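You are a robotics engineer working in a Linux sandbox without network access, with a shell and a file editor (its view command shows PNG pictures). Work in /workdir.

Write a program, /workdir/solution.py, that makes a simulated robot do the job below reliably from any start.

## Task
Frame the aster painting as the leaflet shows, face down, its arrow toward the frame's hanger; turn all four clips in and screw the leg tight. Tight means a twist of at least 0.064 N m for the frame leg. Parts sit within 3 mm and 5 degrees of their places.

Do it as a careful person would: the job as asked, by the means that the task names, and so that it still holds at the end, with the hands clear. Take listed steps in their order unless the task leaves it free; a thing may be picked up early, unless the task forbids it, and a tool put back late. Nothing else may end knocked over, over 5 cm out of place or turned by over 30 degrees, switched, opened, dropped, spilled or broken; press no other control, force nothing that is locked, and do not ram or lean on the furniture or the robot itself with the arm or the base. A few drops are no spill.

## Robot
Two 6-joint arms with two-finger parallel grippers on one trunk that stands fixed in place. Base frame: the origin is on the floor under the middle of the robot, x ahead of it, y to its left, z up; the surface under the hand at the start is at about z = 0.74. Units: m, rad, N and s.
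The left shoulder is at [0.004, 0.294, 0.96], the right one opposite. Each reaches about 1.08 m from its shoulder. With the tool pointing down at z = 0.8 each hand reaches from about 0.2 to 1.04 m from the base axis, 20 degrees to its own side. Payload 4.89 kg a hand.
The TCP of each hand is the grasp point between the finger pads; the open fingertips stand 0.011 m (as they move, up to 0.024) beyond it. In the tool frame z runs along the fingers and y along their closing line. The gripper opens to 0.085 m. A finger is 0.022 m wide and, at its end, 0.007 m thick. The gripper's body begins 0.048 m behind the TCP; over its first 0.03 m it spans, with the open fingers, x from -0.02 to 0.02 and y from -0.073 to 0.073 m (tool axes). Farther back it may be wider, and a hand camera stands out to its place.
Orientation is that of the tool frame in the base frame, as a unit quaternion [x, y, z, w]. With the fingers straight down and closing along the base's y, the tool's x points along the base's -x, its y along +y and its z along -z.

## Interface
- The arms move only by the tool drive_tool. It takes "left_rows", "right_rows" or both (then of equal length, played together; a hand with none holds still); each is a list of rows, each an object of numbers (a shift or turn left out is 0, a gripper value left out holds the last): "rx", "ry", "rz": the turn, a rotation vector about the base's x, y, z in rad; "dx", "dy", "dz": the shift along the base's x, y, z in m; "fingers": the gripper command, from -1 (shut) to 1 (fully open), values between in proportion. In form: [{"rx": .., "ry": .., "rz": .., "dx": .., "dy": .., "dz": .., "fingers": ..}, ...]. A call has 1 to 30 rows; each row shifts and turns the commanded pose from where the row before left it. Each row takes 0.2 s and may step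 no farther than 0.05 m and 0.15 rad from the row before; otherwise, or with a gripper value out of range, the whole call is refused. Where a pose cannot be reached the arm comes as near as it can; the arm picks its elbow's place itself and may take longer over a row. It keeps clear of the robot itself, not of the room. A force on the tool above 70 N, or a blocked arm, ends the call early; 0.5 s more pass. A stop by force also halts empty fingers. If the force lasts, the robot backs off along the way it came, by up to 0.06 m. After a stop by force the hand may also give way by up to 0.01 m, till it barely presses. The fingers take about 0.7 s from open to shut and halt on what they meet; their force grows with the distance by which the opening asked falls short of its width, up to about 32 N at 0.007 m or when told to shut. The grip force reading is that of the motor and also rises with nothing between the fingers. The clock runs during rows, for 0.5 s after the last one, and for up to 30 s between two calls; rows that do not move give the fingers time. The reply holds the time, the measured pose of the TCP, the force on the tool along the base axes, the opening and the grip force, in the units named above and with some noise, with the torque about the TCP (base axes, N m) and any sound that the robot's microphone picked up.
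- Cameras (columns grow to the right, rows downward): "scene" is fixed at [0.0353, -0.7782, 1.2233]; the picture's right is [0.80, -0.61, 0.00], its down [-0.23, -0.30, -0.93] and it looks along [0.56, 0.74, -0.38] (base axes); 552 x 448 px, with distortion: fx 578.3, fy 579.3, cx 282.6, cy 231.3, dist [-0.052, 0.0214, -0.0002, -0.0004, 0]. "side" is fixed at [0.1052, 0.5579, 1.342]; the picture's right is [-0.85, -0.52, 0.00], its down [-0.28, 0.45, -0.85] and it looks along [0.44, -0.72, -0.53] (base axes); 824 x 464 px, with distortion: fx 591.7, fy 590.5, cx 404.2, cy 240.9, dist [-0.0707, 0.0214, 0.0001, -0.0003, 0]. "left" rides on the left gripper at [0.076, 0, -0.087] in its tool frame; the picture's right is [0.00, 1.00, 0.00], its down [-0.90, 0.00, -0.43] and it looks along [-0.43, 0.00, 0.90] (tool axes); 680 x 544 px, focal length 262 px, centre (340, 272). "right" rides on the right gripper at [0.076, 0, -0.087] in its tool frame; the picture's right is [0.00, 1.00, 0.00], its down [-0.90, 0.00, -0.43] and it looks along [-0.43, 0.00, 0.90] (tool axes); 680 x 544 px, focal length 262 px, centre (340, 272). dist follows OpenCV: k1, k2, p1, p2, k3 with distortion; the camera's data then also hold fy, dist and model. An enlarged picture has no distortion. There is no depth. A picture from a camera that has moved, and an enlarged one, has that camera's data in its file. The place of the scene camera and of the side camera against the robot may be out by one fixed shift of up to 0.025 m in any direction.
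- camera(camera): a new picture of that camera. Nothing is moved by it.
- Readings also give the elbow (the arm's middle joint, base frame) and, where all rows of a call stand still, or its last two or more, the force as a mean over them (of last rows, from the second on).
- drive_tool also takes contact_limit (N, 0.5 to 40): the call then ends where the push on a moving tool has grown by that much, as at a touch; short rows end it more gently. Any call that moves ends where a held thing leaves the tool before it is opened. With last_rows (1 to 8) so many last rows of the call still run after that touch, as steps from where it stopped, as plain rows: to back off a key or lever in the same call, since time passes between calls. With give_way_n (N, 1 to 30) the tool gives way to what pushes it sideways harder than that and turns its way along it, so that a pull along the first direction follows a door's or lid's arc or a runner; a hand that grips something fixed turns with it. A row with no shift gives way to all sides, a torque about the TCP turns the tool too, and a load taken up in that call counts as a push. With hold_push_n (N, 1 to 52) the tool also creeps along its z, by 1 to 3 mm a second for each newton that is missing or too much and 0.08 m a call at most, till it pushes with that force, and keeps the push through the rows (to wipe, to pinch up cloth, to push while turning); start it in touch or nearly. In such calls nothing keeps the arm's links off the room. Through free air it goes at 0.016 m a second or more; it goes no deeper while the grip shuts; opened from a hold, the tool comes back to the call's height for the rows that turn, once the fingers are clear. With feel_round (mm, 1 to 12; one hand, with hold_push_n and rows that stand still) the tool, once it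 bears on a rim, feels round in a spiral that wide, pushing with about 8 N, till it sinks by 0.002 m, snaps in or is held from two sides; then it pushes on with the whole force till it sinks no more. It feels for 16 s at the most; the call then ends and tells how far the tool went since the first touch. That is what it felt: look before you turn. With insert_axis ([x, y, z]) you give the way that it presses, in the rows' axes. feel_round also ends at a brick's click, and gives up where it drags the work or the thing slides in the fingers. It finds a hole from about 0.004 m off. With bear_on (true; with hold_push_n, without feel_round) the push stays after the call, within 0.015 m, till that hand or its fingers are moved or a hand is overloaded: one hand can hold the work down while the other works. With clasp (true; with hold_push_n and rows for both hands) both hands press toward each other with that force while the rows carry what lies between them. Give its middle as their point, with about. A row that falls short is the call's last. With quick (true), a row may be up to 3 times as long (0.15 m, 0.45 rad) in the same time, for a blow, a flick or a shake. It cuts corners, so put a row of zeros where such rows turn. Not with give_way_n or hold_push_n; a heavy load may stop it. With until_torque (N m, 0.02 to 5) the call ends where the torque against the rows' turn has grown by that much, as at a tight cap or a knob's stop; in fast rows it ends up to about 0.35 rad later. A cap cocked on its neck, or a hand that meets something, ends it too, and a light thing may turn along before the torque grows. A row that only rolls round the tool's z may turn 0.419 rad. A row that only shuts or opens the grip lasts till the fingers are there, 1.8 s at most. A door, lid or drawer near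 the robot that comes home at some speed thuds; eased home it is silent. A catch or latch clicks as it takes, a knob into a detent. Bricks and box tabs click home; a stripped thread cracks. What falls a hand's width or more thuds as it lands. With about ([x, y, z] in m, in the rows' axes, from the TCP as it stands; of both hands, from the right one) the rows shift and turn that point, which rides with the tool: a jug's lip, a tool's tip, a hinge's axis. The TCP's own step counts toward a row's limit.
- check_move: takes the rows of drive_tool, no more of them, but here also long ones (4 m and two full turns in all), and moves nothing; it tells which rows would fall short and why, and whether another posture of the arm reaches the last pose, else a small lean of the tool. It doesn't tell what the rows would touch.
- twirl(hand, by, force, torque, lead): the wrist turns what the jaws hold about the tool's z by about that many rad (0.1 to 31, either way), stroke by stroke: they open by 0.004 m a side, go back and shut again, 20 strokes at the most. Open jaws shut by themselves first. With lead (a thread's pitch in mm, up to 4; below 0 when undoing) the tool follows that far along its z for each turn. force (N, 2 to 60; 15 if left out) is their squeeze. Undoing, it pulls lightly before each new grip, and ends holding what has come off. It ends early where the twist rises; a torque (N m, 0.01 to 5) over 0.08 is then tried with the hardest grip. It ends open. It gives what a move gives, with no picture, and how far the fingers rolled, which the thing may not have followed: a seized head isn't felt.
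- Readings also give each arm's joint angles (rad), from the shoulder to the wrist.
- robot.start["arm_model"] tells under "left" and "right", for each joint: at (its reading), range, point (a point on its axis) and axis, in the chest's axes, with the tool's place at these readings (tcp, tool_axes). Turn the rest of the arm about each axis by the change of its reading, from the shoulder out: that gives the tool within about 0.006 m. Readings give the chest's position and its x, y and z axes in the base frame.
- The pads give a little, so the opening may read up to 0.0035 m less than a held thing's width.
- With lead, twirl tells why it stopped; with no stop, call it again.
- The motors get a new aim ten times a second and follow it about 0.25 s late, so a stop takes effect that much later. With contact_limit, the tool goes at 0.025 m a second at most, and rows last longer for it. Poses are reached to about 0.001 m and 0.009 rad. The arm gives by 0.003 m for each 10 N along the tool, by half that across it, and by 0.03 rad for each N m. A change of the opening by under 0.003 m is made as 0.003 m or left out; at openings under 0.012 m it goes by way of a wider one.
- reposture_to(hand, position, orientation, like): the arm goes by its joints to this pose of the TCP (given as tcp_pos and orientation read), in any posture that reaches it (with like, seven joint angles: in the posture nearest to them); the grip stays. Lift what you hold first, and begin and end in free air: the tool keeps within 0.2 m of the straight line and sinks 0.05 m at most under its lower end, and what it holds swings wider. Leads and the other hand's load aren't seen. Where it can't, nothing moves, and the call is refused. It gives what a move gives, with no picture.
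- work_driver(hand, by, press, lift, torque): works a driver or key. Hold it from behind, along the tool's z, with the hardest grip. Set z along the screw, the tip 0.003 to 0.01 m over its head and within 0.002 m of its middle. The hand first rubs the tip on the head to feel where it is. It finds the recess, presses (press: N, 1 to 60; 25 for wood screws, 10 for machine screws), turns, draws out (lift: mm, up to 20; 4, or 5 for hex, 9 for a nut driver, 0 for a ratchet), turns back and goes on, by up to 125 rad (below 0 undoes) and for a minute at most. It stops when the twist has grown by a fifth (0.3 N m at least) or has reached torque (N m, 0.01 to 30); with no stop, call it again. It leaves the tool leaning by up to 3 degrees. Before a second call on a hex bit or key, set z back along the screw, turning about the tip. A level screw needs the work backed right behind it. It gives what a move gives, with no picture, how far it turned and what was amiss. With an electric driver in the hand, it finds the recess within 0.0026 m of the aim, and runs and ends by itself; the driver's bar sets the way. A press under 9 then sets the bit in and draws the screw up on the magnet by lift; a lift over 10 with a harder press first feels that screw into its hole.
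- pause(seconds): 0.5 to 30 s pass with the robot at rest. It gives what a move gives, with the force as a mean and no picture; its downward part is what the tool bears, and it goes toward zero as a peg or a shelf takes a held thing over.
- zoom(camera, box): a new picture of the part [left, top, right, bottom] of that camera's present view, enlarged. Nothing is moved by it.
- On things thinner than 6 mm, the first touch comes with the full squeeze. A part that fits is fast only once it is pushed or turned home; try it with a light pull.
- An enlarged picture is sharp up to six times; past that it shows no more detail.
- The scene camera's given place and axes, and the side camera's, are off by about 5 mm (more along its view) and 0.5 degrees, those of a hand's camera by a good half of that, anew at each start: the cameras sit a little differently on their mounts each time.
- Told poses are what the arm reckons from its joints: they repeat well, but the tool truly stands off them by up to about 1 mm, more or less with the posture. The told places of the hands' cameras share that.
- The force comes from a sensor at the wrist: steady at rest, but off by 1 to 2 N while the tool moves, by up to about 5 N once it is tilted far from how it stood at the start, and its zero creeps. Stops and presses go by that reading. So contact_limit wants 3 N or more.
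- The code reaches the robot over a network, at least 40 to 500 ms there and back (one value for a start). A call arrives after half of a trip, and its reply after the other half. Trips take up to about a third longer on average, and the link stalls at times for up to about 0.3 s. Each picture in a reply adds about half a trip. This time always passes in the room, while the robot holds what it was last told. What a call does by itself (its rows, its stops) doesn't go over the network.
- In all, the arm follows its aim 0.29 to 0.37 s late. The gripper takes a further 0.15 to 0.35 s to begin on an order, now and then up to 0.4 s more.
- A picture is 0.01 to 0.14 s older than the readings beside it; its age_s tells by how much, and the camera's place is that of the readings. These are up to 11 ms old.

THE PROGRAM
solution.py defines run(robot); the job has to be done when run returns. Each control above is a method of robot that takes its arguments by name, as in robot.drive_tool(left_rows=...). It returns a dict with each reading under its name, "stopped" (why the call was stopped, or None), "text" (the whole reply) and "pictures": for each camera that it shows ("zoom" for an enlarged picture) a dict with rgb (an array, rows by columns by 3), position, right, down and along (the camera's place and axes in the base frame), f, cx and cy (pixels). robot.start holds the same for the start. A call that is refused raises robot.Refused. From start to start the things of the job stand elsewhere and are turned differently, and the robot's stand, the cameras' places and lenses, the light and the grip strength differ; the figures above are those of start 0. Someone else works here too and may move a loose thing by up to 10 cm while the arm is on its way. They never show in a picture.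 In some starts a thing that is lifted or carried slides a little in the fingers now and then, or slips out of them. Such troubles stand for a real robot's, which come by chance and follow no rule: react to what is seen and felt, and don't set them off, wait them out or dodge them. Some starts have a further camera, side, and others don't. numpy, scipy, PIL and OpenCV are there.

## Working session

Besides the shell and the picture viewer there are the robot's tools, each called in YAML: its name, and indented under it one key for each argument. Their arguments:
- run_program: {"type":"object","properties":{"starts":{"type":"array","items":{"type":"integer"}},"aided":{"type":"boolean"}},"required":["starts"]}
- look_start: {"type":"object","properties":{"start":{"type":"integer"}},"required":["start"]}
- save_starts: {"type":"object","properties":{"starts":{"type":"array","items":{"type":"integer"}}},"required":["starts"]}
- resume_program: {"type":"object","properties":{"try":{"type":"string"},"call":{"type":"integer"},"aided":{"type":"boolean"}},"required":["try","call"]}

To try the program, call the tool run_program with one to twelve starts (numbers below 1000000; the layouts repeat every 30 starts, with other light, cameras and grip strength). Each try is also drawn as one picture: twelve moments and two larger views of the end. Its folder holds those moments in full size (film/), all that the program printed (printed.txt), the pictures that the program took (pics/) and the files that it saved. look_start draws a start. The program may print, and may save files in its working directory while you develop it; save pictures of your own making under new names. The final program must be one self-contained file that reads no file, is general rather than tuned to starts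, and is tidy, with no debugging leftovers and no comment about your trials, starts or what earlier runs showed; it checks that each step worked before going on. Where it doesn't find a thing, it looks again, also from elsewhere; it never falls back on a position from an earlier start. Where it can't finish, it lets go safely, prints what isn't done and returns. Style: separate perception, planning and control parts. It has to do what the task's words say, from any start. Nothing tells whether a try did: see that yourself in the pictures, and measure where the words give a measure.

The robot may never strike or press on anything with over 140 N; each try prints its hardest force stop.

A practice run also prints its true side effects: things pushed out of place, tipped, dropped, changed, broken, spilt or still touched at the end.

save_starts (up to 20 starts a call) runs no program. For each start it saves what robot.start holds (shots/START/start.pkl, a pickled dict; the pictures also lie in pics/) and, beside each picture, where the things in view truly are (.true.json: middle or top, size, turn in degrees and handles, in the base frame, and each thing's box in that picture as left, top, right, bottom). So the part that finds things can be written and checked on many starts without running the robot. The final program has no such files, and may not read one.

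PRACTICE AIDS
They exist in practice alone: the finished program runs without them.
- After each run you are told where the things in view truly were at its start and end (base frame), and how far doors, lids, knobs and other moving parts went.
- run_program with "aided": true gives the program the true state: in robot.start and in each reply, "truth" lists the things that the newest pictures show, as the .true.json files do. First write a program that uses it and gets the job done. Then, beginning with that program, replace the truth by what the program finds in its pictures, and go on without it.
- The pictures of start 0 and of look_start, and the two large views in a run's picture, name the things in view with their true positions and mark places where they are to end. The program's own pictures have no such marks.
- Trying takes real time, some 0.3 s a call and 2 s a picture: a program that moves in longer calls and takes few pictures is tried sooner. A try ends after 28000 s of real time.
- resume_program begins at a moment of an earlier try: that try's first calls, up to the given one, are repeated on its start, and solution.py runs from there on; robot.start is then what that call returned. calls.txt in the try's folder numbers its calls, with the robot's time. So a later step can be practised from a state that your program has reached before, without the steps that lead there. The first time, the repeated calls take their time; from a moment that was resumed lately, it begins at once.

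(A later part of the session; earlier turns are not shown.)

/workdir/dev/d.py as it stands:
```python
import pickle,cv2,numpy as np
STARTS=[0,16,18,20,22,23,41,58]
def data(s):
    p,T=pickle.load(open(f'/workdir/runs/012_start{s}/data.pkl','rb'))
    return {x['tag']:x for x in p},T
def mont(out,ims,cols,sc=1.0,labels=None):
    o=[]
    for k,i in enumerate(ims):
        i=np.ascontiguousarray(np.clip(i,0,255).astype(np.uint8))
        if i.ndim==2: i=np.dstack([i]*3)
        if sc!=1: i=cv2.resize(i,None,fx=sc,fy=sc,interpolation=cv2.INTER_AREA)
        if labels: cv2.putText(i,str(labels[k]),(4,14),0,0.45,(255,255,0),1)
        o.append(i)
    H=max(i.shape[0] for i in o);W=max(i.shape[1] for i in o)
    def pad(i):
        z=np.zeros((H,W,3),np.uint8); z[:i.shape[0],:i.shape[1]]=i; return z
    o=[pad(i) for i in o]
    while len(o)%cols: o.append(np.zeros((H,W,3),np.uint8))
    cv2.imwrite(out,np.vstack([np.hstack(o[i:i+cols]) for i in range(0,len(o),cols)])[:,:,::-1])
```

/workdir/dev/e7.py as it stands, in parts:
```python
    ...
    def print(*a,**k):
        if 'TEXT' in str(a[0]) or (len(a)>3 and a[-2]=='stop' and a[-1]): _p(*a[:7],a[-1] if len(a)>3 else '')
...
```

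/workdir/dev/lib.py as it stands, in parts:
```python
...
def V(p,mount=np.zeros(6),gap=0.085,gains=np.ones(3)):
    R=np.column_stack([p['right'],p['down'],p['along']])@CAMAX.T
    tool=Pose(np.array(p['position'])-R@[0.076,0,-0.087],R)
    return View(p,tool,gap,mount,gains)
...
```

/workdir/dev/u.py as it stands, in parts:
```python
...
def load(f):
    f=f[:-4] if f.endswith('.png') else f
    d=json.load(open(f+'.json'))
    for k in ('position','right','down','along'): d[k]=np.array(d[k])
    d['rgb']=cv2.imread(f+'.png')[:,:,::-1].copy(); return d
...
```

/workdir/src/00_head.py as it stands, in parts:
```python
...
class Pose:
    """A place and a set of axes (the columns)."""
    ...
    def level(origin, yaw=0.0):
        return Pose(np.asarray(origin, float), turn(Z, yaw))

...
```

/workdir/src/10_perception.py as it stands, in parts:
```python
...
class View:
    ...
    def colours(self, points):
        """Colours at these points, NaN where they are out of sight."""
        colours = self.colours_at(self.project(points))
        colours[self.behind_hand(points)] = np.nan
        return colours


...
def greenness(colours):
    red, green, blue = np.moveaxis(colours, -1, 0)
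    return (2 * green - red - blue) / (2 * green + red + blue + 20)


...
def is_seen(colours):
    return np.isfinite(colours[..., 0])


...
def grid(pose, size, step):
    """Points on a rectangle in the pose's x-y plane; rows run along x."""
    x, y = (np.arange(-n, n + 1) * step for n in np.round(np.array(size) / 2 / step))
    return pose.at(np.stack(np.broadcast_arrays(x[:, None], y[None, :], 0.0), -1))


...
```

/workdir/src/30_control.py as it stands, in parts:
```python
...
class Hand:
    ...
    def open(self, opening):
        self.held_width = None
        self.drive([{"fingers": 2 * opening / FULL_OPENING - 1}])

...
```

save_starts:
  starts: [401,402,403,404,405,406,407,408,409,410,411,412,413,414,415,416,417,418,419,420]

```text
shots/401: start.pkl, pics/000_scene.true.json, pics/000_right.true.json, pics/000_left.true.json, pics/000_side.true.json
shots/402: start.pkl, pics/000_scene.true.json, pics/000_right.true.json, pics/000_left.true.json, pics/000_side.true.json
shots/403: start.pkl, pics/000_scene.true.json, pics/000_right.true.json, pics/000_left.true.json, pics/000_side.true.json
shots/404: start.pkl, pics/000_scene.true.json, pics/000_right.true.json, pics/000_left.true.json, pics/000_side.true.json
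shots/405: start.pkl, pics/000_scene.true.json, pics/000_right.true.json, pics/000_left.true.json, pics/000_side.true.json
shots/406: start.pkl, pics/000_scene.true.json, pics/000_right.true.json, pics/000_left.true.json, pics/000_side.true.json
shots/407: start.pkl, pics/000_scene.true.json, pics/000_right.true.json, pics/000_left.true.json, pics/000_side.true.json
shots/408: start.pkl, pics/000_scene.true.json, pics/000_right.true.json, pics/000_left.true.json, pics/000_side.true.json
shots/409: start.pkl, pics/000_scene.true.json, pics/000_right.true.json, pics/000_left.true.json, pics/000_side.true.json
shots/410: start.pkl, pics/000_scene.true.json, pics/000_right.true.json, pics/000_left.true.json, pics/000_side.true.json
shots/411: start.pkl, pics/000_scene.true.json, pics/000_right.true.json, pics/000_left.true.json, pics/000_side.true.json
shots/412: start.pkl, pics/000_scene.true.json, pics/000_right.true.json, pics/000_left.true.json, pics/000_side.true.json
shots/413: start.pkl, pics/000_scene.true.json, pics/000_right.true.json, pics/000_left.true.json, pics/000_side.true.json
shots/414: start.pkl, pics/000_scene.true.json, pics/000_right.true.json, pics/000_left.true.json, pics/000_side.true.json
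shots/415: start.pkl, pics/000_scene.true.json, pics/000_right.true.json, pics/000_left.true.json, pics/000_side.true.json
shots/416: start.pkl, pics/000_scene.true.json, pics/000_right.true.json, pics/000_left.true.json, pics/000_side.true.json
shots/417: start.pkl, pics/000_scene.true.json, pics/000_right.true.json, pics/000_left.true.json, pics/000_side.true.json
shots/418: start.pkl, pics/000_scene.true.json, pics/000_right.true.json, pics/000_left.true.json, pics/000_side.true.json
shots/419: start.pkl, pics/000_scene.true.json, pics/000_right.true.json, pics/000_left.true.json, pics/000_side.true.json
shots/420: start.pkl, pics/000_scene.true.json, pics/000_right.true.json, pics/000_left.true.json, pics/000_side.true.json
```

save_starts:
  starts: [421,422,423,424,425,426,427,428,429,430,431,432,433,434,435,436,437,438,439,440]

```text
shots/421: start.pkl, pics/000_scene.true.json, pics/000_right.true.json, pics/000_left.true.json, pics/000_side.true.json
shots/422: start.pkl, pics/000_scene.true.json, pics/000_right.true.json, pics/000_left.true.json, pics/000_side.true.json
shots/423: start.pkl, pics/000_scene.true.json, pics/000_right.true.json, pics/000_left.true.json, pics/000_side.true.json
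shots/424: start.pkl, pics/000_scene.true.json, pics/000_right.true.json, pics/000_left.true.json, pics/000_side.true.json
shots/425: start.pkl, pics/000_scene.true.json, pics/000_right.true.json, pics/000_left.true.json, pics/000_side.true.json
shots/426: start.pkl, pics/000_scene.true.json, pics/000_right.true.json, pics/000_left.true.json, pics/000_side.true.json
shots/427: start.pkl, pics/000_scene.true.json, pics/000_right.true.json, pics/000_left.true.json, pics/000_side.true.json
shots/428: start.pkl, pics/000_scene.true.json, pics/000_right.true.json, pics/000_left.true.json, pics/000_side.true.json
shots/429: start.pkl, pics/000_scene.true.json, pics/000_right.true.json, pics/000_left.true.json, pics/000_side.true.json
shots/430: start.pkl, pics/000_scene.true.json, pics/000_right.true.json, pics/000_left.true.json, pics/000_side.true.json
shots/431: start.pkl, pics/000_scene.true.json, pics/000_right.true.json, pics/000_left.true.json, pics/000_side.true.json
shots/432: start.pkl, pics/000_scene.true.json, pics/000_right.true.json, pics/000_left.true.json, pics/000_side.true.json
shots/433: start.pkl, pics/000_scene.true.json, pics/000_right.true.json, pics/000_left.true.json, pics/000_side.true.json
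shots/434: start.pkl, pics/000_scene.true.json, pics/000_right.true.json, pics/000_left.true.json, pics/000_side.true.json
shots/435: start.pkl, pics/000_scene.true.json, pics/000_right.true.json, pics/000_left.true.json, pics/000_side.true.json
shots/436: start.pkl, pics/000_scene.true.json, pics/000_right.true.json, pics/000_left.true.json, pics/000_side.true.json
shots/437: start.pkl, pics/000_scene.true.json, pics/000_right.true.json, pics/000_left.true.json, pics/000_side.true.json
shots/438: start.pkl, pics/000_scene.true.json, pics/000_right.true.json, pics/000_left.true.json, pics/000_side.true.json
shots/439: start.pkl, pics/000_scene.true.json, pics/000_right.true.json, pics/000_left.true.json, pics/000_side.true.json
shots/440: start.pkl, pics/000_scene.true.json, pics/000_right.true.json, pics/000_left.true.json, pics/000_side.true.json
```

save_starts:
  starts: [441,442,443,444,445,446,447,448,449,450,451,452,453,454,455,456,457,458,459,460]

```text
shots/441: start.pkl, pics/000_scene.true.json, pics/000_right.true.json, pics/000_left.true.json, pics/000_side.true.json
shots/442: start.pkl, pics/000_scene.true.json, pics/000_right.true.json, pics/000_left.true.json, pics/000_side.true.json
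shots/443: start.pkl, pics/000_scene.true.json, pics/000_right.true.json, pics/000_left.true.json, pics/000_side.true.json
shots/444: start.pkl, pics/000_scene.true.json, pics/000_right.true.json, pics/000_left.true.json, pics/000_side.true.json
shots/445: start.pkl, pics/000_scene.true.json, pics/000_right.true.json, pics/000_left.true.json, pics/000_side.true.json
shots/446: start.pkl, pics/000_scene.true.json, pics/000_right.true.json, pics/000_left.true.json, pics/000_side.true.json
shots/447: start.pkl, pics/000_scene.true.json, pics/000_right.true.json, pics/000_left.true.json, pics/000_side.true.json
shots/448: start.pkl, pics/000_scene.true.json, pics/000_right.true.json, pics/000_left.true.json, pics/000_side.true.json
shots/449: start.pkl, pics/000_scene.true.json, pics/000_right.true.json, pics/000_left.true.json, pics/000_side.true.json
shots/450: start.pkl, pics/000_scene.true.json, pics/000_right.true.json, pics/000_left.true.json, pics/000_side.true.json
shots/451: start.pkl, pics/000_scene.true.json, pics/000_right.true.json, pics/000_left.true.json, pics/000_side.true.json
shots/452: start.pkl, pics/000_scene.true.json, pics/000_right.true.json, pics/000_left.true.json, pics/000_side.true.json
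shots/453: start.pkl, pics/000_scene.true.json, pics/000_right.true.json, pics/000_left.true.json, pics/000_side.true.json
shots/454: start.pkl, pics/000_scene.true.json, pics/000_right.true.json, pics/000_left.true.json, pics/000_side.true.json
shots/455: start.pkl, pics/000_scene.true.json, pics/000_right.true.json, pics/000_left.true.json, pics/000_side.true.json
shots/456: start.pkl, pics/000_scene.true.json, pics/000_right.true.json, pics/000_left.true.json, pics/000_side.true.json
shots/457: start.pkl, pics/000_scene.true.json, pics/000_right.true.json, pics/000_left.true.json, pics/000_side.true.json
shots/458: start.pkl, pics/000_scene.true.json, pics/000_right.true.json, pics/000_left.true.json, pics/000_side.true.json
shots/459: start.pkl, pics/000_scene.true.json, pics/000_right.true.json, pics/000_left.true.json, pics/000_side.true.json
shots/460: start.pkl, pics/000_scene.true.json, pics/000_right.true.json, pics/000_left.true.json, pics/000_side.true.json
```

save_starts:
  starts: [461,462,463,464,465,466,467,468,469,470,471,472,473,474,475,476,477,478,479,480]

```text
shots/461: start.pkl, pics/000_scene.true.json, pics/000_right.true.json, pics/000_left.true.json, pics/000_side.true.json
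shots/462: start.pkl, pics/000_scene.true.json, pics/000_right.true.json, pics/000_left.true.json, pics/000_side.true.json
shots/463: start.pkl, pics/000_scene.true.json, pics/000_right.true.json, pics/000_left.true.json, pics/000_side.true.json
shots/464: start.pkl, pics/000_scene.true.json, pics/000_right.true.json, pics/000_left.true.json, pics/000_side.true.json
shots/465: start.pkl, pics/000_scene.true.json, pics/000_right.true.json, pics/000_left.true.json, pics/000_side.true.json
shots/466: start.pkl, pics/000_scene.true.json, pics/000_right.true.json, pics/000_left.true.json, pics/000_side.true.json
shots/467: start.pkl, pics/000_scene.true.json, pics/000_right.true.json, pics/000_left.true.json, pics/000_side.true.json
shots/468: start.pkl, pics/000_scene.true.json, pics/000_right.true.json, pics/000_left.true.json, pics/000_side.true.json
shots/469: start.pkl, pics/000_scene.true.json, pics/000_right.true.json, pics/000_left.true.json, pics/000_side.true.json
shots/470: start.pkl, pics/000_scene.true.json, pics/000_right.true.json, pics/000_left.true.json, pics/000_side.true.json
shots/471: start.pkl, pics/000_scene.true.json, pics/000_right.true.json, pics/000_left.true.json, pics/000_side.true.json
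shots/472: start.pkl, pics/000_scene.true.json, pics/000_right.true.json, pics/000_left.true.json, pics/000_side.true.json
shots/473: start.pkl, pics/000_scene.true.json, pics/000_right.true.json, pics/000_left.true.json, pics/000_side.true.json
shots/474: start.pkl, pics/000_scene.true.json, pics/000_right.true.json, pics/000_left.true.json, pics/000_side.true.json
shots/475: start.pkl, pics/000_scene.true.json, pics/000_right.true.json, pics/000_left.true.json, pics/000_side.true.json
shots/476: start.pkl, pics/000_scene.true.json, pics/000_right.true.json, pics/000_left.true.json, pics/000_side.true.json
shots/477: start.pkl, pics/000_scene.true.json, pics/000_right.true.json, pics/000_left.true.json, pics/000_side.true.json
shots/478: start.pkl, pics/000_scene.true.json, pics/000_right.true.json, pics/000_left.true.json, pics/000_side.true.json
shots/479: start.pkl, pics/000_scene.true.json, pics/000_right.true.json, pics/000_left.true.json, pics/000_side.true.json
shots/480: start.pkl, pics/000_scene.true.json, pics/000_right.true.json, pics/000_left.true.json, pics/000_side.true.json
```

save_starts:
  starts: [481,482,483,484,485,486,487,488,489,490,491,492,493,494,495,496,497,498,499,500]

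```text
shots/481: start.pkl, pics/000_scene.true.json, pics/000_right.true.json, pics/000_left.true.json, pics/000_side.true.json
shots/482: start.pkl, pics/000_scene.true.json, pics/000_right.true.json, pics/000_left.true.json, pics/000_side.true.json
shots/483: start.pkl, pics/000_scene.true.json, pics/000_right.true.json, pics/000_left.true.json, pics/000_side.true.json
shots/484: start.pkl, pics/000_scene.true.json, pics/000_right.true.json, pics/000_left.true.json, pics/000_side.true.json
shots/485: start.pkl, pics/000_scene.true.json, pics/000_right.true.json, pics/000_left.true.json, pics/000_side.true.json
shots/486: start.pkl, pics/000_scene.true.json, pics/000_right.true.json, pics/000_left.true.json, pics/000_side.true.json
shots/487: start.pkl, pics/000_scene.true.json, pics/000_right.true.json, pics/000_left.true.json, pics/000_side.true.json
shots/488: start.pkl, pics/000_scene.true.json, pics/000_right.true.json, pics/000_left.true.json, pics/000_side.true.json
shots/489: start.pkl, pics/000_scene.true.json, pics/000_right.true.json, pics/000_left.true.json, pics/000_side.true.json
shots/490: start.pkl, pics/000_scene.true.json, pics/000_right.true.json, pics/000_left.true.json, pics/000_side.true.json
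shots/491: start.pkl, pics/000_scene.true.json, pics/000_right.true.json, pics/000_left.true.json, pics/000_side.true.json
shots/492: start.pkl, pics/000_scene.true.json, pics/000_right.true.json, pics/000_left.true.json, pics/000_side.true.json
shots/493: start.pkl, pics/000_scene.true.json, pics/000_right.true.json, pics/000_left.true.json, pics/000_side.true.json
shots/494: start.pkl, pics/000_scene.true.json, pics/000_right.true.json, pics/000_left.true.json, pics/000_side.true.json
shots/495: start.pkl, pics/000_scene.true.json, pics/000_right.true.json, pics/000_left.true.json, pics/000_side.true.json
shots/496: start.pkl, pics/000_scene.true.json, pics/000_right.true.json, pics/000_left.true.json, pics/000_side.true.json
shots/497: start.pkl, pics/000_scene.true.json, pics/000_right.true.json, pics/000_left.true.json, pics/000_side.true.json
shots/498: start.pkl, pics/000_scene.true.json, pics/000_right.true.json, pics/000_left.true.json, pics/000_side.true.json
shots/499: start.pkl, pics/000_scene.true.json, pics/000_right.true.json, pics/000_left.true.json, pics/000_side.true.json
shots/500: start.pkl, pics/000_scene.true.json, pics/000_right.true.json, pics/000_left.true.json, pics/000_side.true.json
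```

```bash
cd /workdir && cat > dev/extreme.py <<'E'
from lib import *
import sys
rows=[]
def stats(p,board):
    v=V(p); v.rgb=p['rgb'].astype(np.float32)
    pts=grid(board,(0.26,0.76),0.004); c=v.colours(pts); c=c[is_seen(c)]
    if len(c)<800: return None
    g=greenness(c); col=np.median(c[g>np.percentile(g,50)],0)
    im=p['rgb'].astype(np.float32)[...,1]
    lap=np.abs(cv2.Laplacian(im,cv2.CV_32F)); noise=np.median(lap[im>60])/4.5/0.6745
    g1=np.hypot(*np.gradient(cv2.GaussianBlur(im,(0,0),0.5))); g2=np.hypot(*np.gradient(cv2.GaussianBlur(im,(0,0),2.0)))
    m=g2>np.percentile(g2,98); sharp=(g1[m]**2).mean()**.5/(g2[m]**2).mean()**.5
    return col[1],col[0]/col[1],col[2]/col[1],noise/col[1]*100,sharp,(p['rgb'][:330].max(-1)>250).mean()
for s in [205]+list(range(401,501)):
    d=f'/workdir/shots/{s}' if s!=205 else '/workdir/runs/023_start205'
    for cam in('left','right'):
        j=json.load(open(f'{d}/pics/000_{cam}.json')); j['rgb']=cv2.imread(f'{d}/pics/000_{cam}.png')[:,:,::-1]
        r=stats(j,Pose.level([0.42,0.015,0.748]))
        if r: rows.append((s,cam=='left',*r))
R=np.array(rows); print(len(R))
for k,n in enumerate(['G','R/G','B/G','noise%','sharp','clip'],2):
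    o=R[np.argsort(R[:,k])]
    print(n,'pct',np.percentile(R[:,k],[5,50,95]).round(2),'low',[(int(r[0]),'RL'[int(r[1])],round(r[k],2)) for r in o[:4].tolist()],'high',[(int(r[0]),'RL'[int(r[1])],round(r[k],2)) for r in o[::-1][:4].tolist()])
print(R[R[:,0]==205])
E
cd dev && python3 extreme.py; grep -n "CONDS" -A6 stress.py | head -14
```

```text
202
G pct [105.88 124.97 151.86] low [(495, 'L', 90.21), (440, 'R', 90.35), (471, 'L', 96.68), (425, 'R', 97.28)] high [(205, 'L', 186.49), (451, 'R', 165.63), (441, 'R', 160.25), (448, 'R', 160.02)]
R/G pct [0.87 0.9  0.94] low [(497, 'R', 0.84), (478, 'L', 0.85), (454, 'L', 0.85), (442, 'L', 0.85)] high [(458, 'L', 0.98), (408, 'R', 0.97), (205, 'R', 0.96), (402, 'L', 0.96)]
B/G pct [0.75 0.78 0.8 ] low [(448, 'L', 0.73), (458, 'L', 0.74), (205, 'R', 0.75), (450, 'L', 0.75)] high [(454, 'L', 0.83), (425, 'L', 0.82), (465, 'L', 0.81), (413, 'R', 0.81)]
noise% pct [0.48 0.87 1.6 ] low [(441, 'R', 0.41), (458, 'R', 0.42), (404, 'R', 0.43), (430, 'R', 0.45)] high [(414, 'L', 1.87), (424, 'R', 1.83), (466, 'L', 1.79), (465, 'L', 1.72)]
sharp pct [1.7  2.01 2.4 ] low [(479, 'R', 1.62), (422, 'R', 1.62), (430, 'R', 1.64), (496, 'R', 1.64)] high [(471, 'L', 2.71), (492, 'L', 2.61), (476, 'L', 2.52), (443, 'L', 2.52)]
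clip pct [0.   0.05 0.14] low [(401, 'R', 0.0), (412, 'L', 0.0), (410, 'L', 0.0), (409, 'L', 0.0)] high [(205, 'L', 0.63), (442, 'R', 0.22), (412, 'R', 0.2), (479, 'L', 0.17)]
[[205.     1.   186.49   0.91   0.76   0.71   2.27   0.63]
 [205.     0.   133.65   0.96   0.75   1.23   1.71   0.12]]
6:CONDS={'same':None,'dark':(70,.91,.79,0,1.3),'bright':(205,.91,.79,0,0),'light':(175,.91,.79,0,0),'glare':(220,.91,.79,0,0),'warm':(140,1.0,.72,0,0),'cool':(140,.84,.89,0,0),
7- 'magenta':(130,.99,.88,0,0),'green':(130,.84,.72,0,0),'blur':(120,.91,.79,0.9,2.2),'brightwarm':(200,.97,.75,0,0),'brightcool':(200,.86,.85,0.6,0),'darkcool':(85,.86,.85,0.6,1.6)}
8-SPOT={'pane':(-.105,-.24),'painting':(.03,-.24),'backboard':(-.105,.24),'mount':(.03,.24)}
9-def job(a):
10-    run,conds,tests=a
11-    L=views(run); rng=np.random.default_rng(0)
12-    raw={l.n:(l.m.pop('gains',0),l())[1] for l in L}
--
82:        R=res(CONDS[name]); bad=[]
83-        for k,(x,tol) in ref.items():
84-            y=R.get(k,(None,))[0]
85-            if x is None or k not in R: continue
86-            if y is None: bad.append(k+'-')
87-            elif len(x)!=len(y): bad.append(k+'#%d'%len(y))
```

run_program:
  starts: [495,440,471,451,441,497,454,458,448,414,424,479]

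```text
start 495: the program ran to its end; ended at 623 s after 250 calls; force stops 0; side effects: none; picture: runs/033_start495/film.png
truly, at the start (base frame, m): acrylic pane middle [0.295, -0.175, 0.799], turned -90.0 degrees; window mount middle [0.43, 0.305, 0.799], turned -90.0 degrees; aster painting middle [0.43, -0.175, 0.799], turned -90.0 degrees; frame backboard middle [0.291, 0.305, 0.799], turned -90.0 degrees; frame leg middle [0.26, -0.005, 0.788], turned -90.0 degrees; right turn clip middle [0.398, -0.018, 0.767], turned to 0.0 degrees (shut 0.0, open 90.0); picture frame leaflet middle [0.688, 0.095, 0.873], turned -97.0 degrees; light switch rocker middle [0.986, 0.4, 1.143], turned to 7.0 degrees (shut -7.0, open 7.0); far turn clip middle [0.458, 0.097, 0.767], turned to 0.0 degrees (shut 0.0, open 90.0); picture frame middle [0.4, 0.065, 0.757], turned -90.0 degrees; near turn clip middle [0.342, 0.017, 0.767], turned to 0.0 degrees (shut 0.0, open 90.0); picture frame drawing board middle [0.37, 0.065, 0.75], turned -90.0 degrees; left turn clip middle [0.402, 0.148, 0.767], turned to 0.0 degrees (shut 0.0, open 90.0)
truly, at the end (base frame, m): acrylic pane middle [0.402, 0.064, 0.755], turned -90.0 degrees; window mount middle [0.402, 0.064, 0.757], turned -90.0 degrees; aster painting middle [0.402, 0.065, 0.759], turned -90.0 degrees; frame backboard middle [0.402, 0.065, 0.764], turned -90.0 degrees; frame leg middle [0.428, 0.064, 0.797], turned -91.0 degrees; left turn clip middle [0.394, 0.137, 0.767], turned to 89.6 degrees (shut 0.0, open 90.0); right turn clip middle [0.41, -0.008, 0.767], turned to 89.7 degrees (shut 0.0, open 90.0); near turn clip middle [0.355, 0.026, 0.767], turned to 89.7 degrees (shut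 0.0, open 90.0); far turn clip middle [0.449, 0.106, 0.767], turned to 90.1 degrees (shut 0.0, open 90.0)
truly, parts that move: right turn clip turns from 0 (shut) to 90 (open) degrees: 0 at the start, 0 to 89.7 on the way, 89.7 at the end; light switch rocker turns from -7 (shut) to 7 (open) degrees: 7 at the start, 7 to 7 on the way, 7 at the end; far turn clip turns from 0 (shut) to 90 (open) degrees: 0 at the start, 0 to 90.1 on the way, 90.1 at the end; near turn clip turns from 0 (shut) to 90 (open) degrees: 0 at the start, 0 to 89.7 on the way, 89.7 at the end; left turn clip turns from 0 (shut) to 90 (open) degrees: 0 at the start, 0 to 89.6 on the way, 89.6 at the end
The leg has taken a twist of 0.12 N m.
The painting is framed, the clips are turned in and the leg is tight.

start 440: the program ran to its end; ended at 631 s after 253 calls; force stops 0; side effects: none; picture: runs/033_start440/film.png
truly, at the start (base frame, m): acrylic pane middle [0.295, -0.225, 0.799], turned -90.0 degrees; window mount middle [0.43, 0.255, 0.799], turned -90.0 degrees; aster painting middle [0.43, -0.225, 0.799], turned -90.0 degrees; frame backboard middle [0.291, 0.255, 0.799], turned -90.0 degrees; frame leg middle [0.26, -0.055, 0.788], turned -90.0 degrees; picture frame leaflet middle [0.662, 0.089, 0.873], turned -91.0 degrees; far turn clip middle [0.458, 0.047, 0.767], turned to 0.0 degrees (shut 0.0, open 90.0); left turn clip middle [0.402, 0.098, 0.767], turned to 0.0 degrees (shut 0.0, open 90.0); right turn clip middle [0.398, -0.068, 0.767], turned to 0.0 degrees (shut 0.0, open 90.0); picture frame middle [0.4, 0.015, 0.757], turned -90.0 degrees; picture frame drawing board middle [0.37, 0.015, 0.75], turned -90.0 degrees
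truly, at the end (base frame, m): acrylic pane middle [0.402, 0.015, 0.755], turned -90.0 degrees; window mount middle [0.402, 0.014, 0.757], turned -90.0 degrees; aster painting middle [0.402, 0.014, 0.759], turned -90.0 degrees; frame backboard middle [0.402, 0.015, 0.764], turned -90.0 degrees; frame leg middle [0.428, 0.015, 0.797], turned -91.0 degrees; left turn clip middle [0.394, 0.087, 0.767], turned to 89.9 degrees (shut 0.0, open 90.0); right turn clip middle [0.41, -0.058, 0.767], turned to 89.7 degrees (shut 0.0, open 90.0); far turn clip middle [0.449, 0.057, 0.767], turned to 89.9 degrees (shut 0.0, open 90.0); near turn clip middle [0.355, -0.023, 0.767], turned to 90.5 degrees (shut 0.0, open 90.0); picture frame leaflet middle [0.662, 0.089, 0.873], turned -91.0 degrees
truly, parts that move: far turn clip turns from 0 (shut) to 90 (open) degrees: 0 at the start, 0 to 89.9 on the way, 89.9 at the end; left turn clip turns from 0 (shut) to 90 (open) degrees: 0 at the start, 0 to 89.9 on the way, 89.9 at the end; right turn clip turns from 0 (shut) to 90 (open) degrees: 0 at the start, 0 to 89.7 on the way, 89.7 at the end; near turn clip turns from 0 (shut) to 90 (open) degrees: 0 at the start, 0 to 90.5 on the way, 90.5 at the end
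The leg has taken a twist of 0.12 N m.
The painting is framed, the clips are turned in and the leg is tight.

start 471: the program ran to its end; ended at 642 s after 259 calls; force stops 0; side effects: none; picture: runs/033_start471/film.png
truly, at the start (base frame, m): acrylic pane middle [0.295, -0.225, 0.799], turned -90.0 degrees; window mount middle [0.43, 0.255, 0.799], turned -90.0 degrees; aster painting middle [0.43, -0.225, 0.799], turned -90.0 degrees; frame backboard middle [0.291, 0.255, 0.799], turned -90.0 degrees; frame leg middle [0.26, -0.055, 0.788], turned -90.0 degrees; picture frame leaflet middle [0.674, 0.105, 0.873], turned -101.0 degrees; light switch rocker middle [0.986, 0.35, 1.143], turned to 7.0 degrees (shut -7.0, open 7.0); right turn clip middle [0.398, -0.068, 0.767], turned to 0.0 degrees (shut 0.0, open 90.0); far turn clip middle [0.458, 0.047, 0.767], turned to 0.0 degrees (shut 0.0, open 90.0); left turn clip middle [0.402, 0.098, 0.767], turned to 0.0 degrees (shut 0.0, open 90.0); picture frame middle [0.4, 0.015, 0.757], turned -90.0 degrees; near turn clip middle [0.342, -0.033, 0.767], turned to 0.0 degrees (shut 0.0, open 90.0)
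truly, at the end (base frame, m): acrylic pane middle [0.401, 0.017, 0.755], turned -89.0 degrees; window mount middle [0.401, 0.017, 0.757], turned -90.0 degrees; aster painting middle [0.401, 0.017, 0.759], turned -90.0 degrees; frame backboard middle [0.402, 0.017, 0.764], turned -90.0 degrees; frame leg middle [0.428, 0.017, 0.797], turned -89.0 degrees; left turn clip middle [0.393, 0.089, 0.767], turned to 89.4 degrees (shut 0.0, open 90.0); right turn clip middle [0.41, -0.056, 0.767], turned to 89.5 degrees (shut 0.0, open 90.0); near turn clip middle [0.354, -0.022, 0.767], turned to 90.2 degrees (shut 0.0, open 90.0); far turn clip middle [0.448, 0.059, 0.767], turned to 90.6 degrees (shut 0.0, open 90.0)
truly, parts that move: light switch rocker turns from -7 (shut) to 7 (open) degrees: 7 at the start, 7 to 7 on the way, 7 at the end; right turn clip turns from 0 (shut) to 90 (open) degrees: 0 at the start, 0 to 89.5 on the way, 89.5 at the end; far turn clip turns from 0 (shut) to 90 (open) degrees: 0 at the start, 0 to 90.6 on the way, 90.6 at the end; left turn clip turns from 0 (shut) to 90 (open) degrees: 0 at the start, 0 to 89.4 on the way, 89.4 at the end; near turn clip turns from 0 (shut) to 90 (open) degrees: 0 at the start, 0 to 90.2 on the way, 90.2 at the end
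The leg has taken a twist of 0.12 N m.
The painting is framed, the clips are turned in and the leg is tight.

start 451: the program ran to its end; ended at 710 s after 248 calls; force stops 0; side effects: none; picture: runs/033_start451/film.png
truly, at the start (base frame, m): acrylic pane middle [0.345, -0.275, 0.799], turned -90.0 degrees; window mount middle [0.48, 0.205, 0.799], turned -90.0 degrees; aster painting middle [0.48, -0.275, 0.799], turned -90.0 degrees; frame backboard middle [0.341, 0.205, 0.799], turned -90.0 degrees; frame leg middle [0.31, -0.105, 0.788], turned -90.0 degrees; right turn clip middle [0.448, -0.118, 0.767], turned to 0.0 degrees (shut 0.0, open 90.0); picture frame leaflet middle [0.709, 0.033, 0.873], turned -90.0 degrees; left turn clip middle [0.452, 0.048, 0.767], turned to 0.0 degrees (shut 0.0, open 90.0); near turn clip middle [0.392, -0.083, 0.767], turned to 0.0 degrees (shut 0.0, open 90.0); picture frame middle [0.45, -0.035, 0.757], turned -90.0 degrees; far turn clip middle [0.508, -0.003, 0.767], turned to 0.0 degrees (shut 0.0, open 90.0); picture frame drawing board middle [0.42, -0.035, 0.75], turned -90.0 degrees
truly, at the end (base frame, m): acrylic pane middle [0.45, -0.034, 0.755], turned -90.0 degrees; window mount middle [0.45, -0.033, 0.757], turned -90.0 degrees; aster painting middle [0.45, -0.033, 0.759], turned -90.0 degrees; frame backboard middle [0.45, -0.033, 0.764], turned -91.0 degrees; frame leg middle [0.476, -0.033, 0.797], turned -91.0 degrees; left turn clip middle [0.442, 0.039, 0.767], turned to 90.0 degrees (shut 0.0, open 90.0); right turn clip middle [0.458, -0.106, 0.767], turned to 90.6 degrees (shut 0.0, open 90.0); far turn clip middle [0.497, 0.008, 0.767], turned to 89.9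 degrees (shut 0.0, open 90.0); near turn clip middle [0.402, -0.071, 0.767], turned to 89.9 degrees (shut 0.0, open 90.0)
truly, parts that move: right turn clip turns from 0 (shut) to 90 (open) degrees: 0 at the start, 0 to 90.6 on the way, 90.6 at the end; left turn clip turns from 0 (shut) to 90 (open) degrees: 0 at the start, 0 to 90 on the way, 90 at the end; near turn clip turns from 0 (shut) to 90 (open) degrees: 0 at the start, 0 to 89.9 on the way, 89.9 at the end; far turn clip turns from 0 (shut) to 90 (open) degrees: 0 at the start, 0 to 89.9 on the way, 89.9 at the end
The leg has taken a twist of 0.12 N m.
The painting is framed, the clips are turned in and the leg is tight.

start 441: the program ran to its end; ended at 614 s after 305 calls; force stops 0; side effects: none; picture: runs/033_start441/film.png
truly, at the start (base frame, m): acrylic pane middle [0.295, -0.225, 0.799], turned -90.0 degrees; window mount middle [0.43, 0.255, 0.799], turned -90.0 degrees; aster painting middle [0.43, -0.225, 0.799], turned -90.0 degrees; frame backboard middle [0.291, 0.255, 0.799], turned -90.0 degrees; frame leg middle [0.26, -0.055, 0.788], turned -90.0 degrees; picture frame leaflet middle [0.674, 0.105, 0.873], turned -101.0 degrees; left turn clip middle [0.402, 0.098, 0.767], turned to 0.0 degrees (shut 0.0, open 90.0); far turn clip middle [0.458, 0.047, 0.767], turned to 0.0 degrees (shut 0.0, open 90.0); picture frame middle [0.4, 0.015, 0.757], turned -90.0 degrees; picture frame drawing board middle [0.37, 0.015, 0.75], turned -90.0 degrees
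truly, at the end (base frame, m): acrylic pane middle [0.4, 0.013, 0.755], turned -90.0 degrees; window mount middle [0.485, 0.255, 0.754], turned -90.0 degrees; aster painting middle [0.43, -0.225, 0.799], turned -90.0 degrees; frame backboard middle [0.29, 0.255, 0.799], turned -90.0 degrees; frame leg middle [0.26, -0.055, 0.788], turned -90.0 degrees; right turn clip middle [0.398, -0.07, 0.767], turned to 0.0 degrees (shut 0.0, open 90.0); left turn clip middle [0.403, 0.096, 0.767], turned to 0.0 degrees (shut 0.0, open 90.0); near turn clip middle [0.342, -0.035, 0.767], turned to 0.0 degrees (shut 0.0, open 90.0); far turn clip middle [0.458, 0.045, 0.767], turned to 0.0 degrees (shut 0.0, open 90.0)
truly, parts that move: left turn clip turns from 0 (shut) to 90 (open) degrees: 0 at the start, 0 to 0 on the way, 0 at the end; far turn clip turns from 0 (shut) to 90 (open) degrees: 0 at the start, 0 to 0 on the way, 0 at the end; near turn clip turns from 0 (shut) to 90 (open) degrees: 0 at the start, 0 to 0 on the way, 0 at the end; right turn clip turns from 0 (shut) to 90 (open) degrees: 0 at the start, 0 to 0 on the way, 0 at the end
The mount has slipped.
Stopped: the mount can't be brought into the frame. Not done: laying in the mount, laying in the painting, laying in the backboard, turning the clips in, screwing the leg on.

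start 497: the program ran to its end; ended at 640 s after 253 calls; force stops 0; side effects: none; picture: runs/033_start497/film.png
truly, at the start (base frame, m): acrylic pane middle [0.345, -0.225, 0.799], turned -90.0 degrees; window mount middle [0.48, 0.255, 0.799], turned -90.0 degrees; aster painting middle [0.48, -0.225, 0.799], turned -90.0 degrees; frame backboard middle [0.341, 0.255, 0.799], turned -90.0 degrees; frame leg middle [0.31, -0.055, 0.788], turned -90.0 degrees; right turn clip middle [0.448, -0.068, 0.767], turned to 0.0 degrees (shut 0.0, open 90.0); picture frame leaflet middle [0.719, -0.052, 0.873], turned -86.0 degrees; near turn clip middle [0.392, -0.033, 0.767], turned to 0.0 degrees (shut 0.0, open 90.0); picture frame middle [0.45, 0.015, 0.757], turned -90.0 degrees; far turn clip middle [0.508, 0.047, 0.767], turned to 0.0 degrees (shut 0.0, open 90.0); picture frame drawing board middle [0.42, 0.015, 0.75], turned -90.0 degrees; left turn clip middle [0.452, 0.098, 0.767], turned to 0.0 degrees (shut 0.0, open 90.0); light switch rocker middle [1.036, 0.35, 1.143], turned to 7.0 degrees (shut -7.0, open 7.0)
truly, at the end (base frame, m): acrylic pane middle [0.449, 0.014, 0.755], turned -90.0 degrees; window mount middle [0.448, 0.013, 0.757], turned -90.0 degrees; aster painting middle [0.448, 0.014, 0.759], turned -90.0 degrees; frame backboard middle [0.449, 0.013, 0.764], turned -90.0 degrees; frame leg middle [0.475, 0.013, 0.797], turned -91.0 degrees; left turn clip middle [0.441, 0.086, 0.767], turned to 89.8 degrees (shut 0.0, open 90.0); right turn clip middle [0.457, -0.059, 0.767], turned to 91.5 degrees (shut 0.0, open 90.0); near turn clip middle [0.401, -0.025, 0.767], turned to 89.8 degrees (shut 0.0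, open 90.0); far turn clip middle [0.496, 0.055, 0.767], turned to 90.2 degrees (shut 0.0, open 90.0)
truly, parts that move: right turn clip turns from 0 (shut) to 90 (open) degrees: 0 at the start, 0 to 91.6 on the way, 91.5 at the end; near turn clip turns from 0 (shut) to 90 (open) degrees: 0 at the start, 0 to 89.8 on the way, 89.8 at the end; far turn clip turns from 0 (shut) to 90 (open) degrees: 0 at the start, 0 to 90.2 on the way, 90.2 at the end; left turn clip turns from 0 (shut) to 90 (open) degrees: 0 at the start, 0 to 89.8 on the way, 89.8 at the end; light switch rocker turns from -7 (shut) to 7 (open) degrees: 7 at the start, 7 to 7 on the way, 7 at the end
The leg has taken a twist of 0.12 N m.
The painting is framed, the clips are turned in and the leg is tight.

start 454: the program ran to its end; ended at 629 s after 249 calls; force stops 0; side effects: none; picture: runs/033_start454/film.png
truly, at the start (base frame, m): acrylic pane middle [0.295, -0.225, 0.799], turned -90.0 degrees; window mount middle [0.43, 0.255, 0.799], turned -90.0 degrees; aster painting middle [0.43, -0.225, 0.799], turned -90.0 degrees; frame backboard middle [0.291, 0.255, 0.799], turned -90.0 degrees; frame leg middle [0.26, -0.055, 0.788], turned -90.0 degrees; picture frame leaflet middle [0.676, -0.047, 0.873], turned -95.0 degrees; right turn clip middle [0.398, -0.068, 0.767], turned to 0.0 degrees (shut 0.0, open 90.0); left turn clip middle [0.402, 0.098, 0.767], turned to 0.0 degrees (shut 0.0, open 90.0); near turn clip middle [0.342, -0.033, 0.767], turned to 0.0 degrees (shut 0.0, open 90.0); far turn clip middle [0.458, 0.047, 0.767], turned to 0.0 degrees (shut 0.0, open 90.0); picture frame middle [0.4, 0.015, 0.757], turned -90.0 degrees
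truly, at the end (base frame, m): acrylic pane middle [0.402, 0.016, 0.755], turned -91.0 degrees; window mount middle [0.402, 0.016, 0.757], turned -91.0 degrees; aster painting middle [0.402, 0.016, 0.759], turned -91.0 degrees; frame backboard middle [0.402, 0.016, 0.764], turned -91.0 degrees; frame leg middle [0.428, 0.015, 0.797], turned -92.0 degrees; right turn clip middle [0.409, -0.057, 0.767], turned to 90.0 degrees (shut 0.0, open 90.0); left turn clip middle [0.396, 0.088, 0.767], turned to 90.2 degrees (shut 0.0, open 90.0); near turn clip middle [0.354, -0.022, 0.767], turned to 89.8 degrees (shut 0.0, open 90.0); far turn clip middle [0.451, 0.057, 0.767], turned to 89.8 degrees (shut 0.0, open 90.0)
truly, parts that move: right turn clip turns from 0 (shut) to 90 (open) degrees: 0 at the start, 0 to 90 on the way, 90 at the end; left turn clip turns from 0 (shut) to 90 (open) degrees: 0 at the start, 0 to 90.2 on the way, 90.2 at the end; near turn clip turns from 0 (shut) to 90 (open) degrees: 0 at the start, 0 to 89.9 on the way, 89.8 at the end; far turn clip turns from 0 (shut) to 90 (open) degrees: 0 at the start, 0 to 89.8 on the way, 89.8 at the end
The leg has taken a twist of 0.12 N m.
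The painting is framed, the clips are turned in and the leg is tight.

start 458: the program ran to its end; ended at 654 s after 254 calls; force stops 0; side effects: none; picture: runs/033_start458/film.png
truly, at the start (base frame, m): acrylic pane middle [0.395, -0.225, 0.799], turned -90.0 degrees; window mount middle [0.53, 0.255, 0.799], turned -90.0 degrees; aster painting middle [0.53, -0.225, 0.799], turned -90.0 degrees; frame backboard middle [0.391, 0.255, 0.799], turned -90.0 degrees; frame leg middle [0.36, -0.055, 0.788], turned -90.0 degrees; right turn clip middle [0.498, -0.068, 0.767], turned to 0.0 degrees (shut 0.0, open 90.0); left turn clip middle [0.502, 0.098, 0.767], turned to 0.0 degrees (shut 0.0, open 90.0); picture frame leaflet middle [0.79, 0.076, 0.873], turned -76.0 degrees; near turn clip middle [0.442, -0.033, 0.767], turned to 0.0 degrees (shut 0.0, open 90.0); far turn clip middle [0.558, 0.047, 0.767], turned to 0.0 degrees (shut 0.0, open 90.0); picture frame middle [0.5, 0.015, 0.757], turned -90.0 degrees; picture frame drawing board middle [0.47, 0.015, 0.75], turned -90.0 degrees
truly, at the end (base frame, m): acrylic pane middle [0.499, 0.017, 0.755], turned -92.0 degrees; window mount middle [0.498, 0.017, 0.757], turned -92.0 degrees; aster painting middle [0.498, 0.017, 0.759], turned -92.0 degrees; frame backboard middle [0.499, 0.017, 0.764], turned -92.0 degrees; frame leg middle [0.525, 0.016, 0.797], turned -93.0 degrees; left turn clip middle [0.493, 0.09, 0.767], turned to 90.2 degrees (shut 0.0, open 90.0); right turn clip middle [0.504, -0.055, 0.767], turned to 89.7 degrees (shut 0.0, open 90.0); far turn clip middle [0.548, 0.058, 0.767], turned to 89.9 degrees (shut 0.0, open 90.0); near turn clip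 middle [0.45, -0.019, 0.767], turned to 90.0 degrees (shut 0.0, open 90.0)
truly, parts that move: right turn clip turns from 0 (shut) to 90 (open) degrees: 0 at the start, 0 to 89.7 on the way, 89.7 at the end; left turn clip turns from 0 (shut) to 90 (open) degrees: 0 at the start, 0 to 90.2 on the way, 90.2 at the end; near turn clip turns from 0 (shut) to 90 (open) degrees: 0 at the start, 0 to 90 on the way, 90 at the end; far turn clip turns from 0 (shut) to 90 (open) degrees: 0 at the start, 0 to 90 on the way, 89.9 at the end
The leg has taken a twist of 0.12 N m.
The painting is framed, the clips are turned in and the leg is tight.

start 448: the program ran to its end; ended at 664 s after 251 calls; force stops 0; side effects: none; picture: runs/033_start448/film.png
truly, at the start (base frame, m): acrylic pane middle [0.345, -0.325, 0.799], turned -90.0 degrees; window mount middle [0.48, 0.155, 0.799], turned -90.0 degrees; aster painting middle [0.48, -0.325, 0.799], turned -90.0 degrees; frame backboard middle [0.341, 0.155, 0.799], turned -90.0 degrees; frame leg middle [0.31, -0.155, 0.788], turned -90.0 degrees; left turn clip middle [0.452, -0.002, 0.767], turned to 0.0 degrees (shut 0.0, open 90.0); far turn clip middle [0.508, -0.053, 0.767], turned to 0.0 degrees (shut 0.0, open 90.0); picture frame leaflet middle [0.692, -0.125, 0.873], turned -90.0 degrees; picture frame middle [0.45, -0.085, 0.757], turned -90.0 degrees; picture frame drawing board middle [0.42, -0.085, 0.75], turned -90.0 degrees; near turn clip middle [0.392, -0.133, 0.767], turned to 0.0 degrees (shut 0.0, open 90.0); right turn clip middle [0.448, -0.168, 0.767], turned to 0.0 degrees (shut 0.0, open 90.0)
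truly, at the end (base frame, m): acrylic pane middle [0.446, -0.085, 0.755], turned -89.0 degrees; window mount middle [0.446, -0.085, 0.757], turned -89.0 degrees; aster painting middle [0.446, -0.085, 0.759], turned -89.0 degrees; frame backboard middle [0.446, -0.084, 0.764], turned -89.0 degrees; frame leg middle [0.472, -0.084, 0.797], turned -90.0 degrees; left turn clip middle [0.437, -0.012, 0.767], turned to 90.0 degrees (shut 0.0, open 90.0); right turn clip middle [0.455, -0.157, 0.767], turned to 90.3 degrees (shut 0.0, open 90.0); near turn clip middle [0.399, -0.123, 0.767], turned to 90.3 degrees (shut 0.0, open 90.0); far turn clip middle [0.492, -0.042, 0.767], turned to 90.1 degrees (shut 0.0, open 90.0)
truly, parts that move: left turn clip turns from 0 (shut) to 90 (open) degrees: 0 at the start, 0 to 90 on the way, 90 at the end; far turn clip turns from 0 (shut) to 90 (open) degrees: 0 at the start, 0 to 90.1 on the way, 90.1 at the end; near turn clip turns from 0 (shut) to 90 (open) degrees: 0 at the start, 0 to 90.3 on the way, 90.3 at the end; right turn clip turns from 0 (shut) to 90 (open) degrees: 0 at the start, 0 to 90.3 on the way, 90.3 at the end
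The leg has taken a twist of 0.12 N m.
The painting is framed, the clips are turned in and the leg is tight.

start 414: the program ran to its end; ended at 631 s after 253 calls; force stops 0; side effects: none; picture: runs/033_start414/film.png
truly, at the start (base frame, m): acrylic pane middle [0.295, -0.225, 0.799], turned -90.0 degrees; window mount middle [0.43, 0.255, 0.799], turned -90.0 degrees; aster painting middle [0.43, -0.225, 0.799], turned -90.0 degrees; frame backboard middle [0.291, 0.255, 0.799], turned -90.0 degrees; frame leg middle [0.26, -0.055, 0.788], turned -90.0 degrees; picture frame leaflet middle [0.673, 0.065, 0.873], turned -95.0 degrees; far turn clip middle [0.458, 0.047, 0.767], turned to 0.0 degrees (shut 0.0, open 90.0); left turn clip middle [0.402, 0.098, 0.767], turned to 0.0 degrees (shut 0.0, open 90.0); picture frame middle [0.4, 0.015, 0.757], turned -90.0 degrees; picture frame drawing board middle [0.37, 0.015, 0.75], turned -90.0 degrees; right turn clip middle [0.398, -0.068, 0.767], turned to 0.0 degrees (shut 0.0, open 90.0); near turn clip middle [0.342, -0.033, 0.767], turned to 0.0 degrees (shut 0.0, open 90.0)
truly, at the end (base frame, m): acrylic pane middle [0.397, 0.015, 0.755], turned -89.0 degrees; window mount middle [0.397, 0.014, 0.757], turned -89.0 degrees; aster painting middle [0.397, 0.015, 0.759], turned -89.0 degrees; frame backboard middle [0.396, 0.014, 0.764], turned -89.0 degrees; frame leg middle [0.422, 0.015, 0.797], turned -91.0 degrees; right turn clip middle [0.406, -0.058, 0.767], turned to 90.6 degrees (shut 0.0, open 90.0); left turn clip middle [0.387, 0.086, 0.767], turned to 90.2 degrees (shut 0.0, open 90.0); near turn clip middle [0.35, -0.025, 0.767], turned to 90.4 degrees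 (shut 0.0, open 90.0); far turn clip middle [0.443, 0.057, 0.767], turned to 90.0 degrees (shut 0.0, open 90.0)
truly, parts that move: far turn clip turns from 0 (shut) to 90 (open) degrees: 0 at the start, 0 to 90 on the way, 90 at the end; left turn clip turns from 0 (shut) to 90 (open) degrees: 0 at the start, 0 to 90.2 on the way, 90.2 at the end; right turn clip turns from 0 (shut) to 90 (open) degrees: 0 at the start, 0 to 90.6 on the way, 90.6 at the end; near turn clip turns from 0 (shut) to 90 (open) degrees: 0 at the start, 0 to 90.4 on the way, 90.4 at the end
The leg has taken a twist of 0.12 N m.
The painting is framed, the clips are turned in and the leg is tight.

start 424: the program ran to its end; ended at 672 s after 258 calls; force stops 0; side effects: none; picture: runs/033_start424/film.png
truly, at the start (base frame, m): acrylic pane middle [0.295, -0.225, 0.799], turned -90.0 degrees; window mount middle [0.43, 0.255, 0.799], turned -90.0 degrees; aster painting middle [0.43, -0.225, 0.799], turned -90.0 degrees; frame backboard middle [0.291, 0.255, 0.799], turned -90.0 degrees; frame leg middle [0.26, -0.055, 0.788], turned -90.0 degrees; picture frame leaflet middle [0.676, -0.047, 0.873], turned -95.0 degrees; right turn clip middle [0.398, -0.068, 0.767], turned to 0.0 degrees (shut 0.0, open 90.0); left turn clip middle [0.402, 0.098, 0.767], turned to 0.0 degrees (shut 0.0, open 90.0); far turn clip middle [0.458, 0.047, 0.767], turned to 0.0 degrees (shut 0.0, open 90.0); near turn clip middle [0.342, -0.033, 0.767], turned to 0.0 degrees (shut 0.0, open 90.0); picture frame middle [0.4, 0.015, 0.757], turned -90.0 degrees; picture frame drawing board middle [0.37, 0.015, 0.75], turned -90.0 degrees
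truly, at the end (base frame, m): acrylic pane middle [0.398, 0.012, 0.755], turned -90.0 degrees; window mount middle [0.397, 0.012, 0.757], turned -90.0 degrees; aster painting middle [0.397, 0.013, 0.759], turned -90.0 degrees; frame backboard middle [0.397, 0.013, 0.764], turned -91.0 degrees; frame leg middle [0.423, 0.012, 0.797], turned -91.0 degrees; right turn clip middle [0.405, -0.06, 0.767], turned to 89.8 degrees (shut 0.0, open 90.0); left turn clip middle [0.39, 0.085, 0.767], turned to 90.3 degrees (shut 0.0, open 90.0); near turn clip middle [0.35, -0.025, 0.767], turned to 89.9 degrees (shut 0.0, open 90.0); far turn clip middle [0.445, 0.054, 0.767], turned to 89.7 degrees (shut 0.0, open 90.0)
truly, parts that move: right turn clip turns from 0 (shut) to 90 (open) degrees: 0 at the start, 0 to 89.8 on the way, 89.8 at the end; left turn clip turns from 0 (shut) to 90 (open) degrees: 0 at the start, 0 to 90.3 on the way, 90.3 at the end; far turn clip turns from 0 (shut) to 90 (open) degrees: 0 at the start, 0 to 89.7 on the way, 89.7 at the end; near turn clip turns from 0 (shut) to 90 (open) degrees: 0 at the start, 0 to 89.9 on the way, 89.9 at the end
The leg has taken a twist of 0.12 N m.
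The painting is framed, the clips are turned in and the leg is tight.

start 479: the program ran to its end; ended at 412 s after 175 calls; force stops 0; side effects: none; picture: runs/033_start479/film.png
truly, at the start (base frame, m): acrylic pane middle [0.295, -0.175, 0.799], turned -90.0 degrees; window mount middle [0.43, 0.305, 0.799], turned -90.0 degrees; aster painting middle [0.43, -0.175, 0.799], turned -90.0 degrees; frame backboard middle [0.291, 0.305, 0.799], turned -90.0 degrees; frame leg middle [0.26, -0.005, 0.788], turned -90.0 degrees; right turn clip middle [0.398, -0.018, 0.767], turned to 0.0 degrees (shut 0.0, open 90.0); picture frame leaflet middle [0.656, 0.12, 0.873], turned -84.0 degrees; light switch rocker middle [0.986, 0.4, 1.143], turned to 7.0 degrees (shut -7.0, open 7.0); near turn clip middle [0.342, 0.017, 0.767], turned to 0.0 degrees (shut 0.0, open 90.0); far turn clip middle [0.458, 0.097, 0.767], turned to 0.0 degrees (shut 0.0, open 90.0); picture frame middle [0.4, 0.065, 0.757], turned -90.0 degrees; picture frame drawing board middle [0.37, 0.065, 0.75], turned -90.0 degrees; left turn clip middle [0.402, 0.148, 0.767], turned to 0.0 degrees (shut 0.0, open 90.0)
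truly, at the end (base frame, m): acrylic pane middle [0.387, 0.064, 0.761], turned -89.0 degrees; window mount middle [0.43, 0.305, 0.799], turned -90.0 degrees; aster painting middle [0.43, -0.175, 0.799], turned -90.0 degrees; frame backboard middle [0.29, 0.305, 0.799], turned -90.0 degrees; frame leg middle [0.26, -0.005, 0.788], turned -90.0 degrees; right turn clip middle [0.39, -0.019, 0.767], turned to 0.0 degrees (shut 0.0, open 90.0); left turn clip middle [0.395, 0.147, 0.767], turned to 0.0 degrees (shut 0.0, open 90.0); near turn clip middle [0.334, 0.015, 0.767], turned to 0.1 degrees (shut 0.0, open 90.0); far turn clip middle [0.45, 0.095, 0.767], turned to 0.0 degrees (shut 0.0, open 90.0)
truly, parts that move: right turn clip turns from 0 (shut) to 90 (open) degrees: 0 at the start, 0 to 0 on the way, 0 at the end; light switch rocker turns from -7 (shut) to 7 (open) degrees: 7 at the start, 7 to 7 on the way, 7 at the end; near turn clip turns from 0 (shut) to 90 (open) degrees: 0 at the start, 0 to 0.1 on the way, 0.1 at the end; far turn clip turns from 0 (shut) to 90 (open) degrees: 0 at the start, 0 to 0 on the way, 0 at the end; left turn clip turns from 0 (shut) to 90 (open) degrees: 0 at the start, 0 to 0 on the way, 0 at the end
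Stopped: the pane doesn't lie flat in the frame. Not done: laying in the pane, laying in the mount, laying in the painting, laying in the backboard, turning the clips in, screwing the leg on.
```

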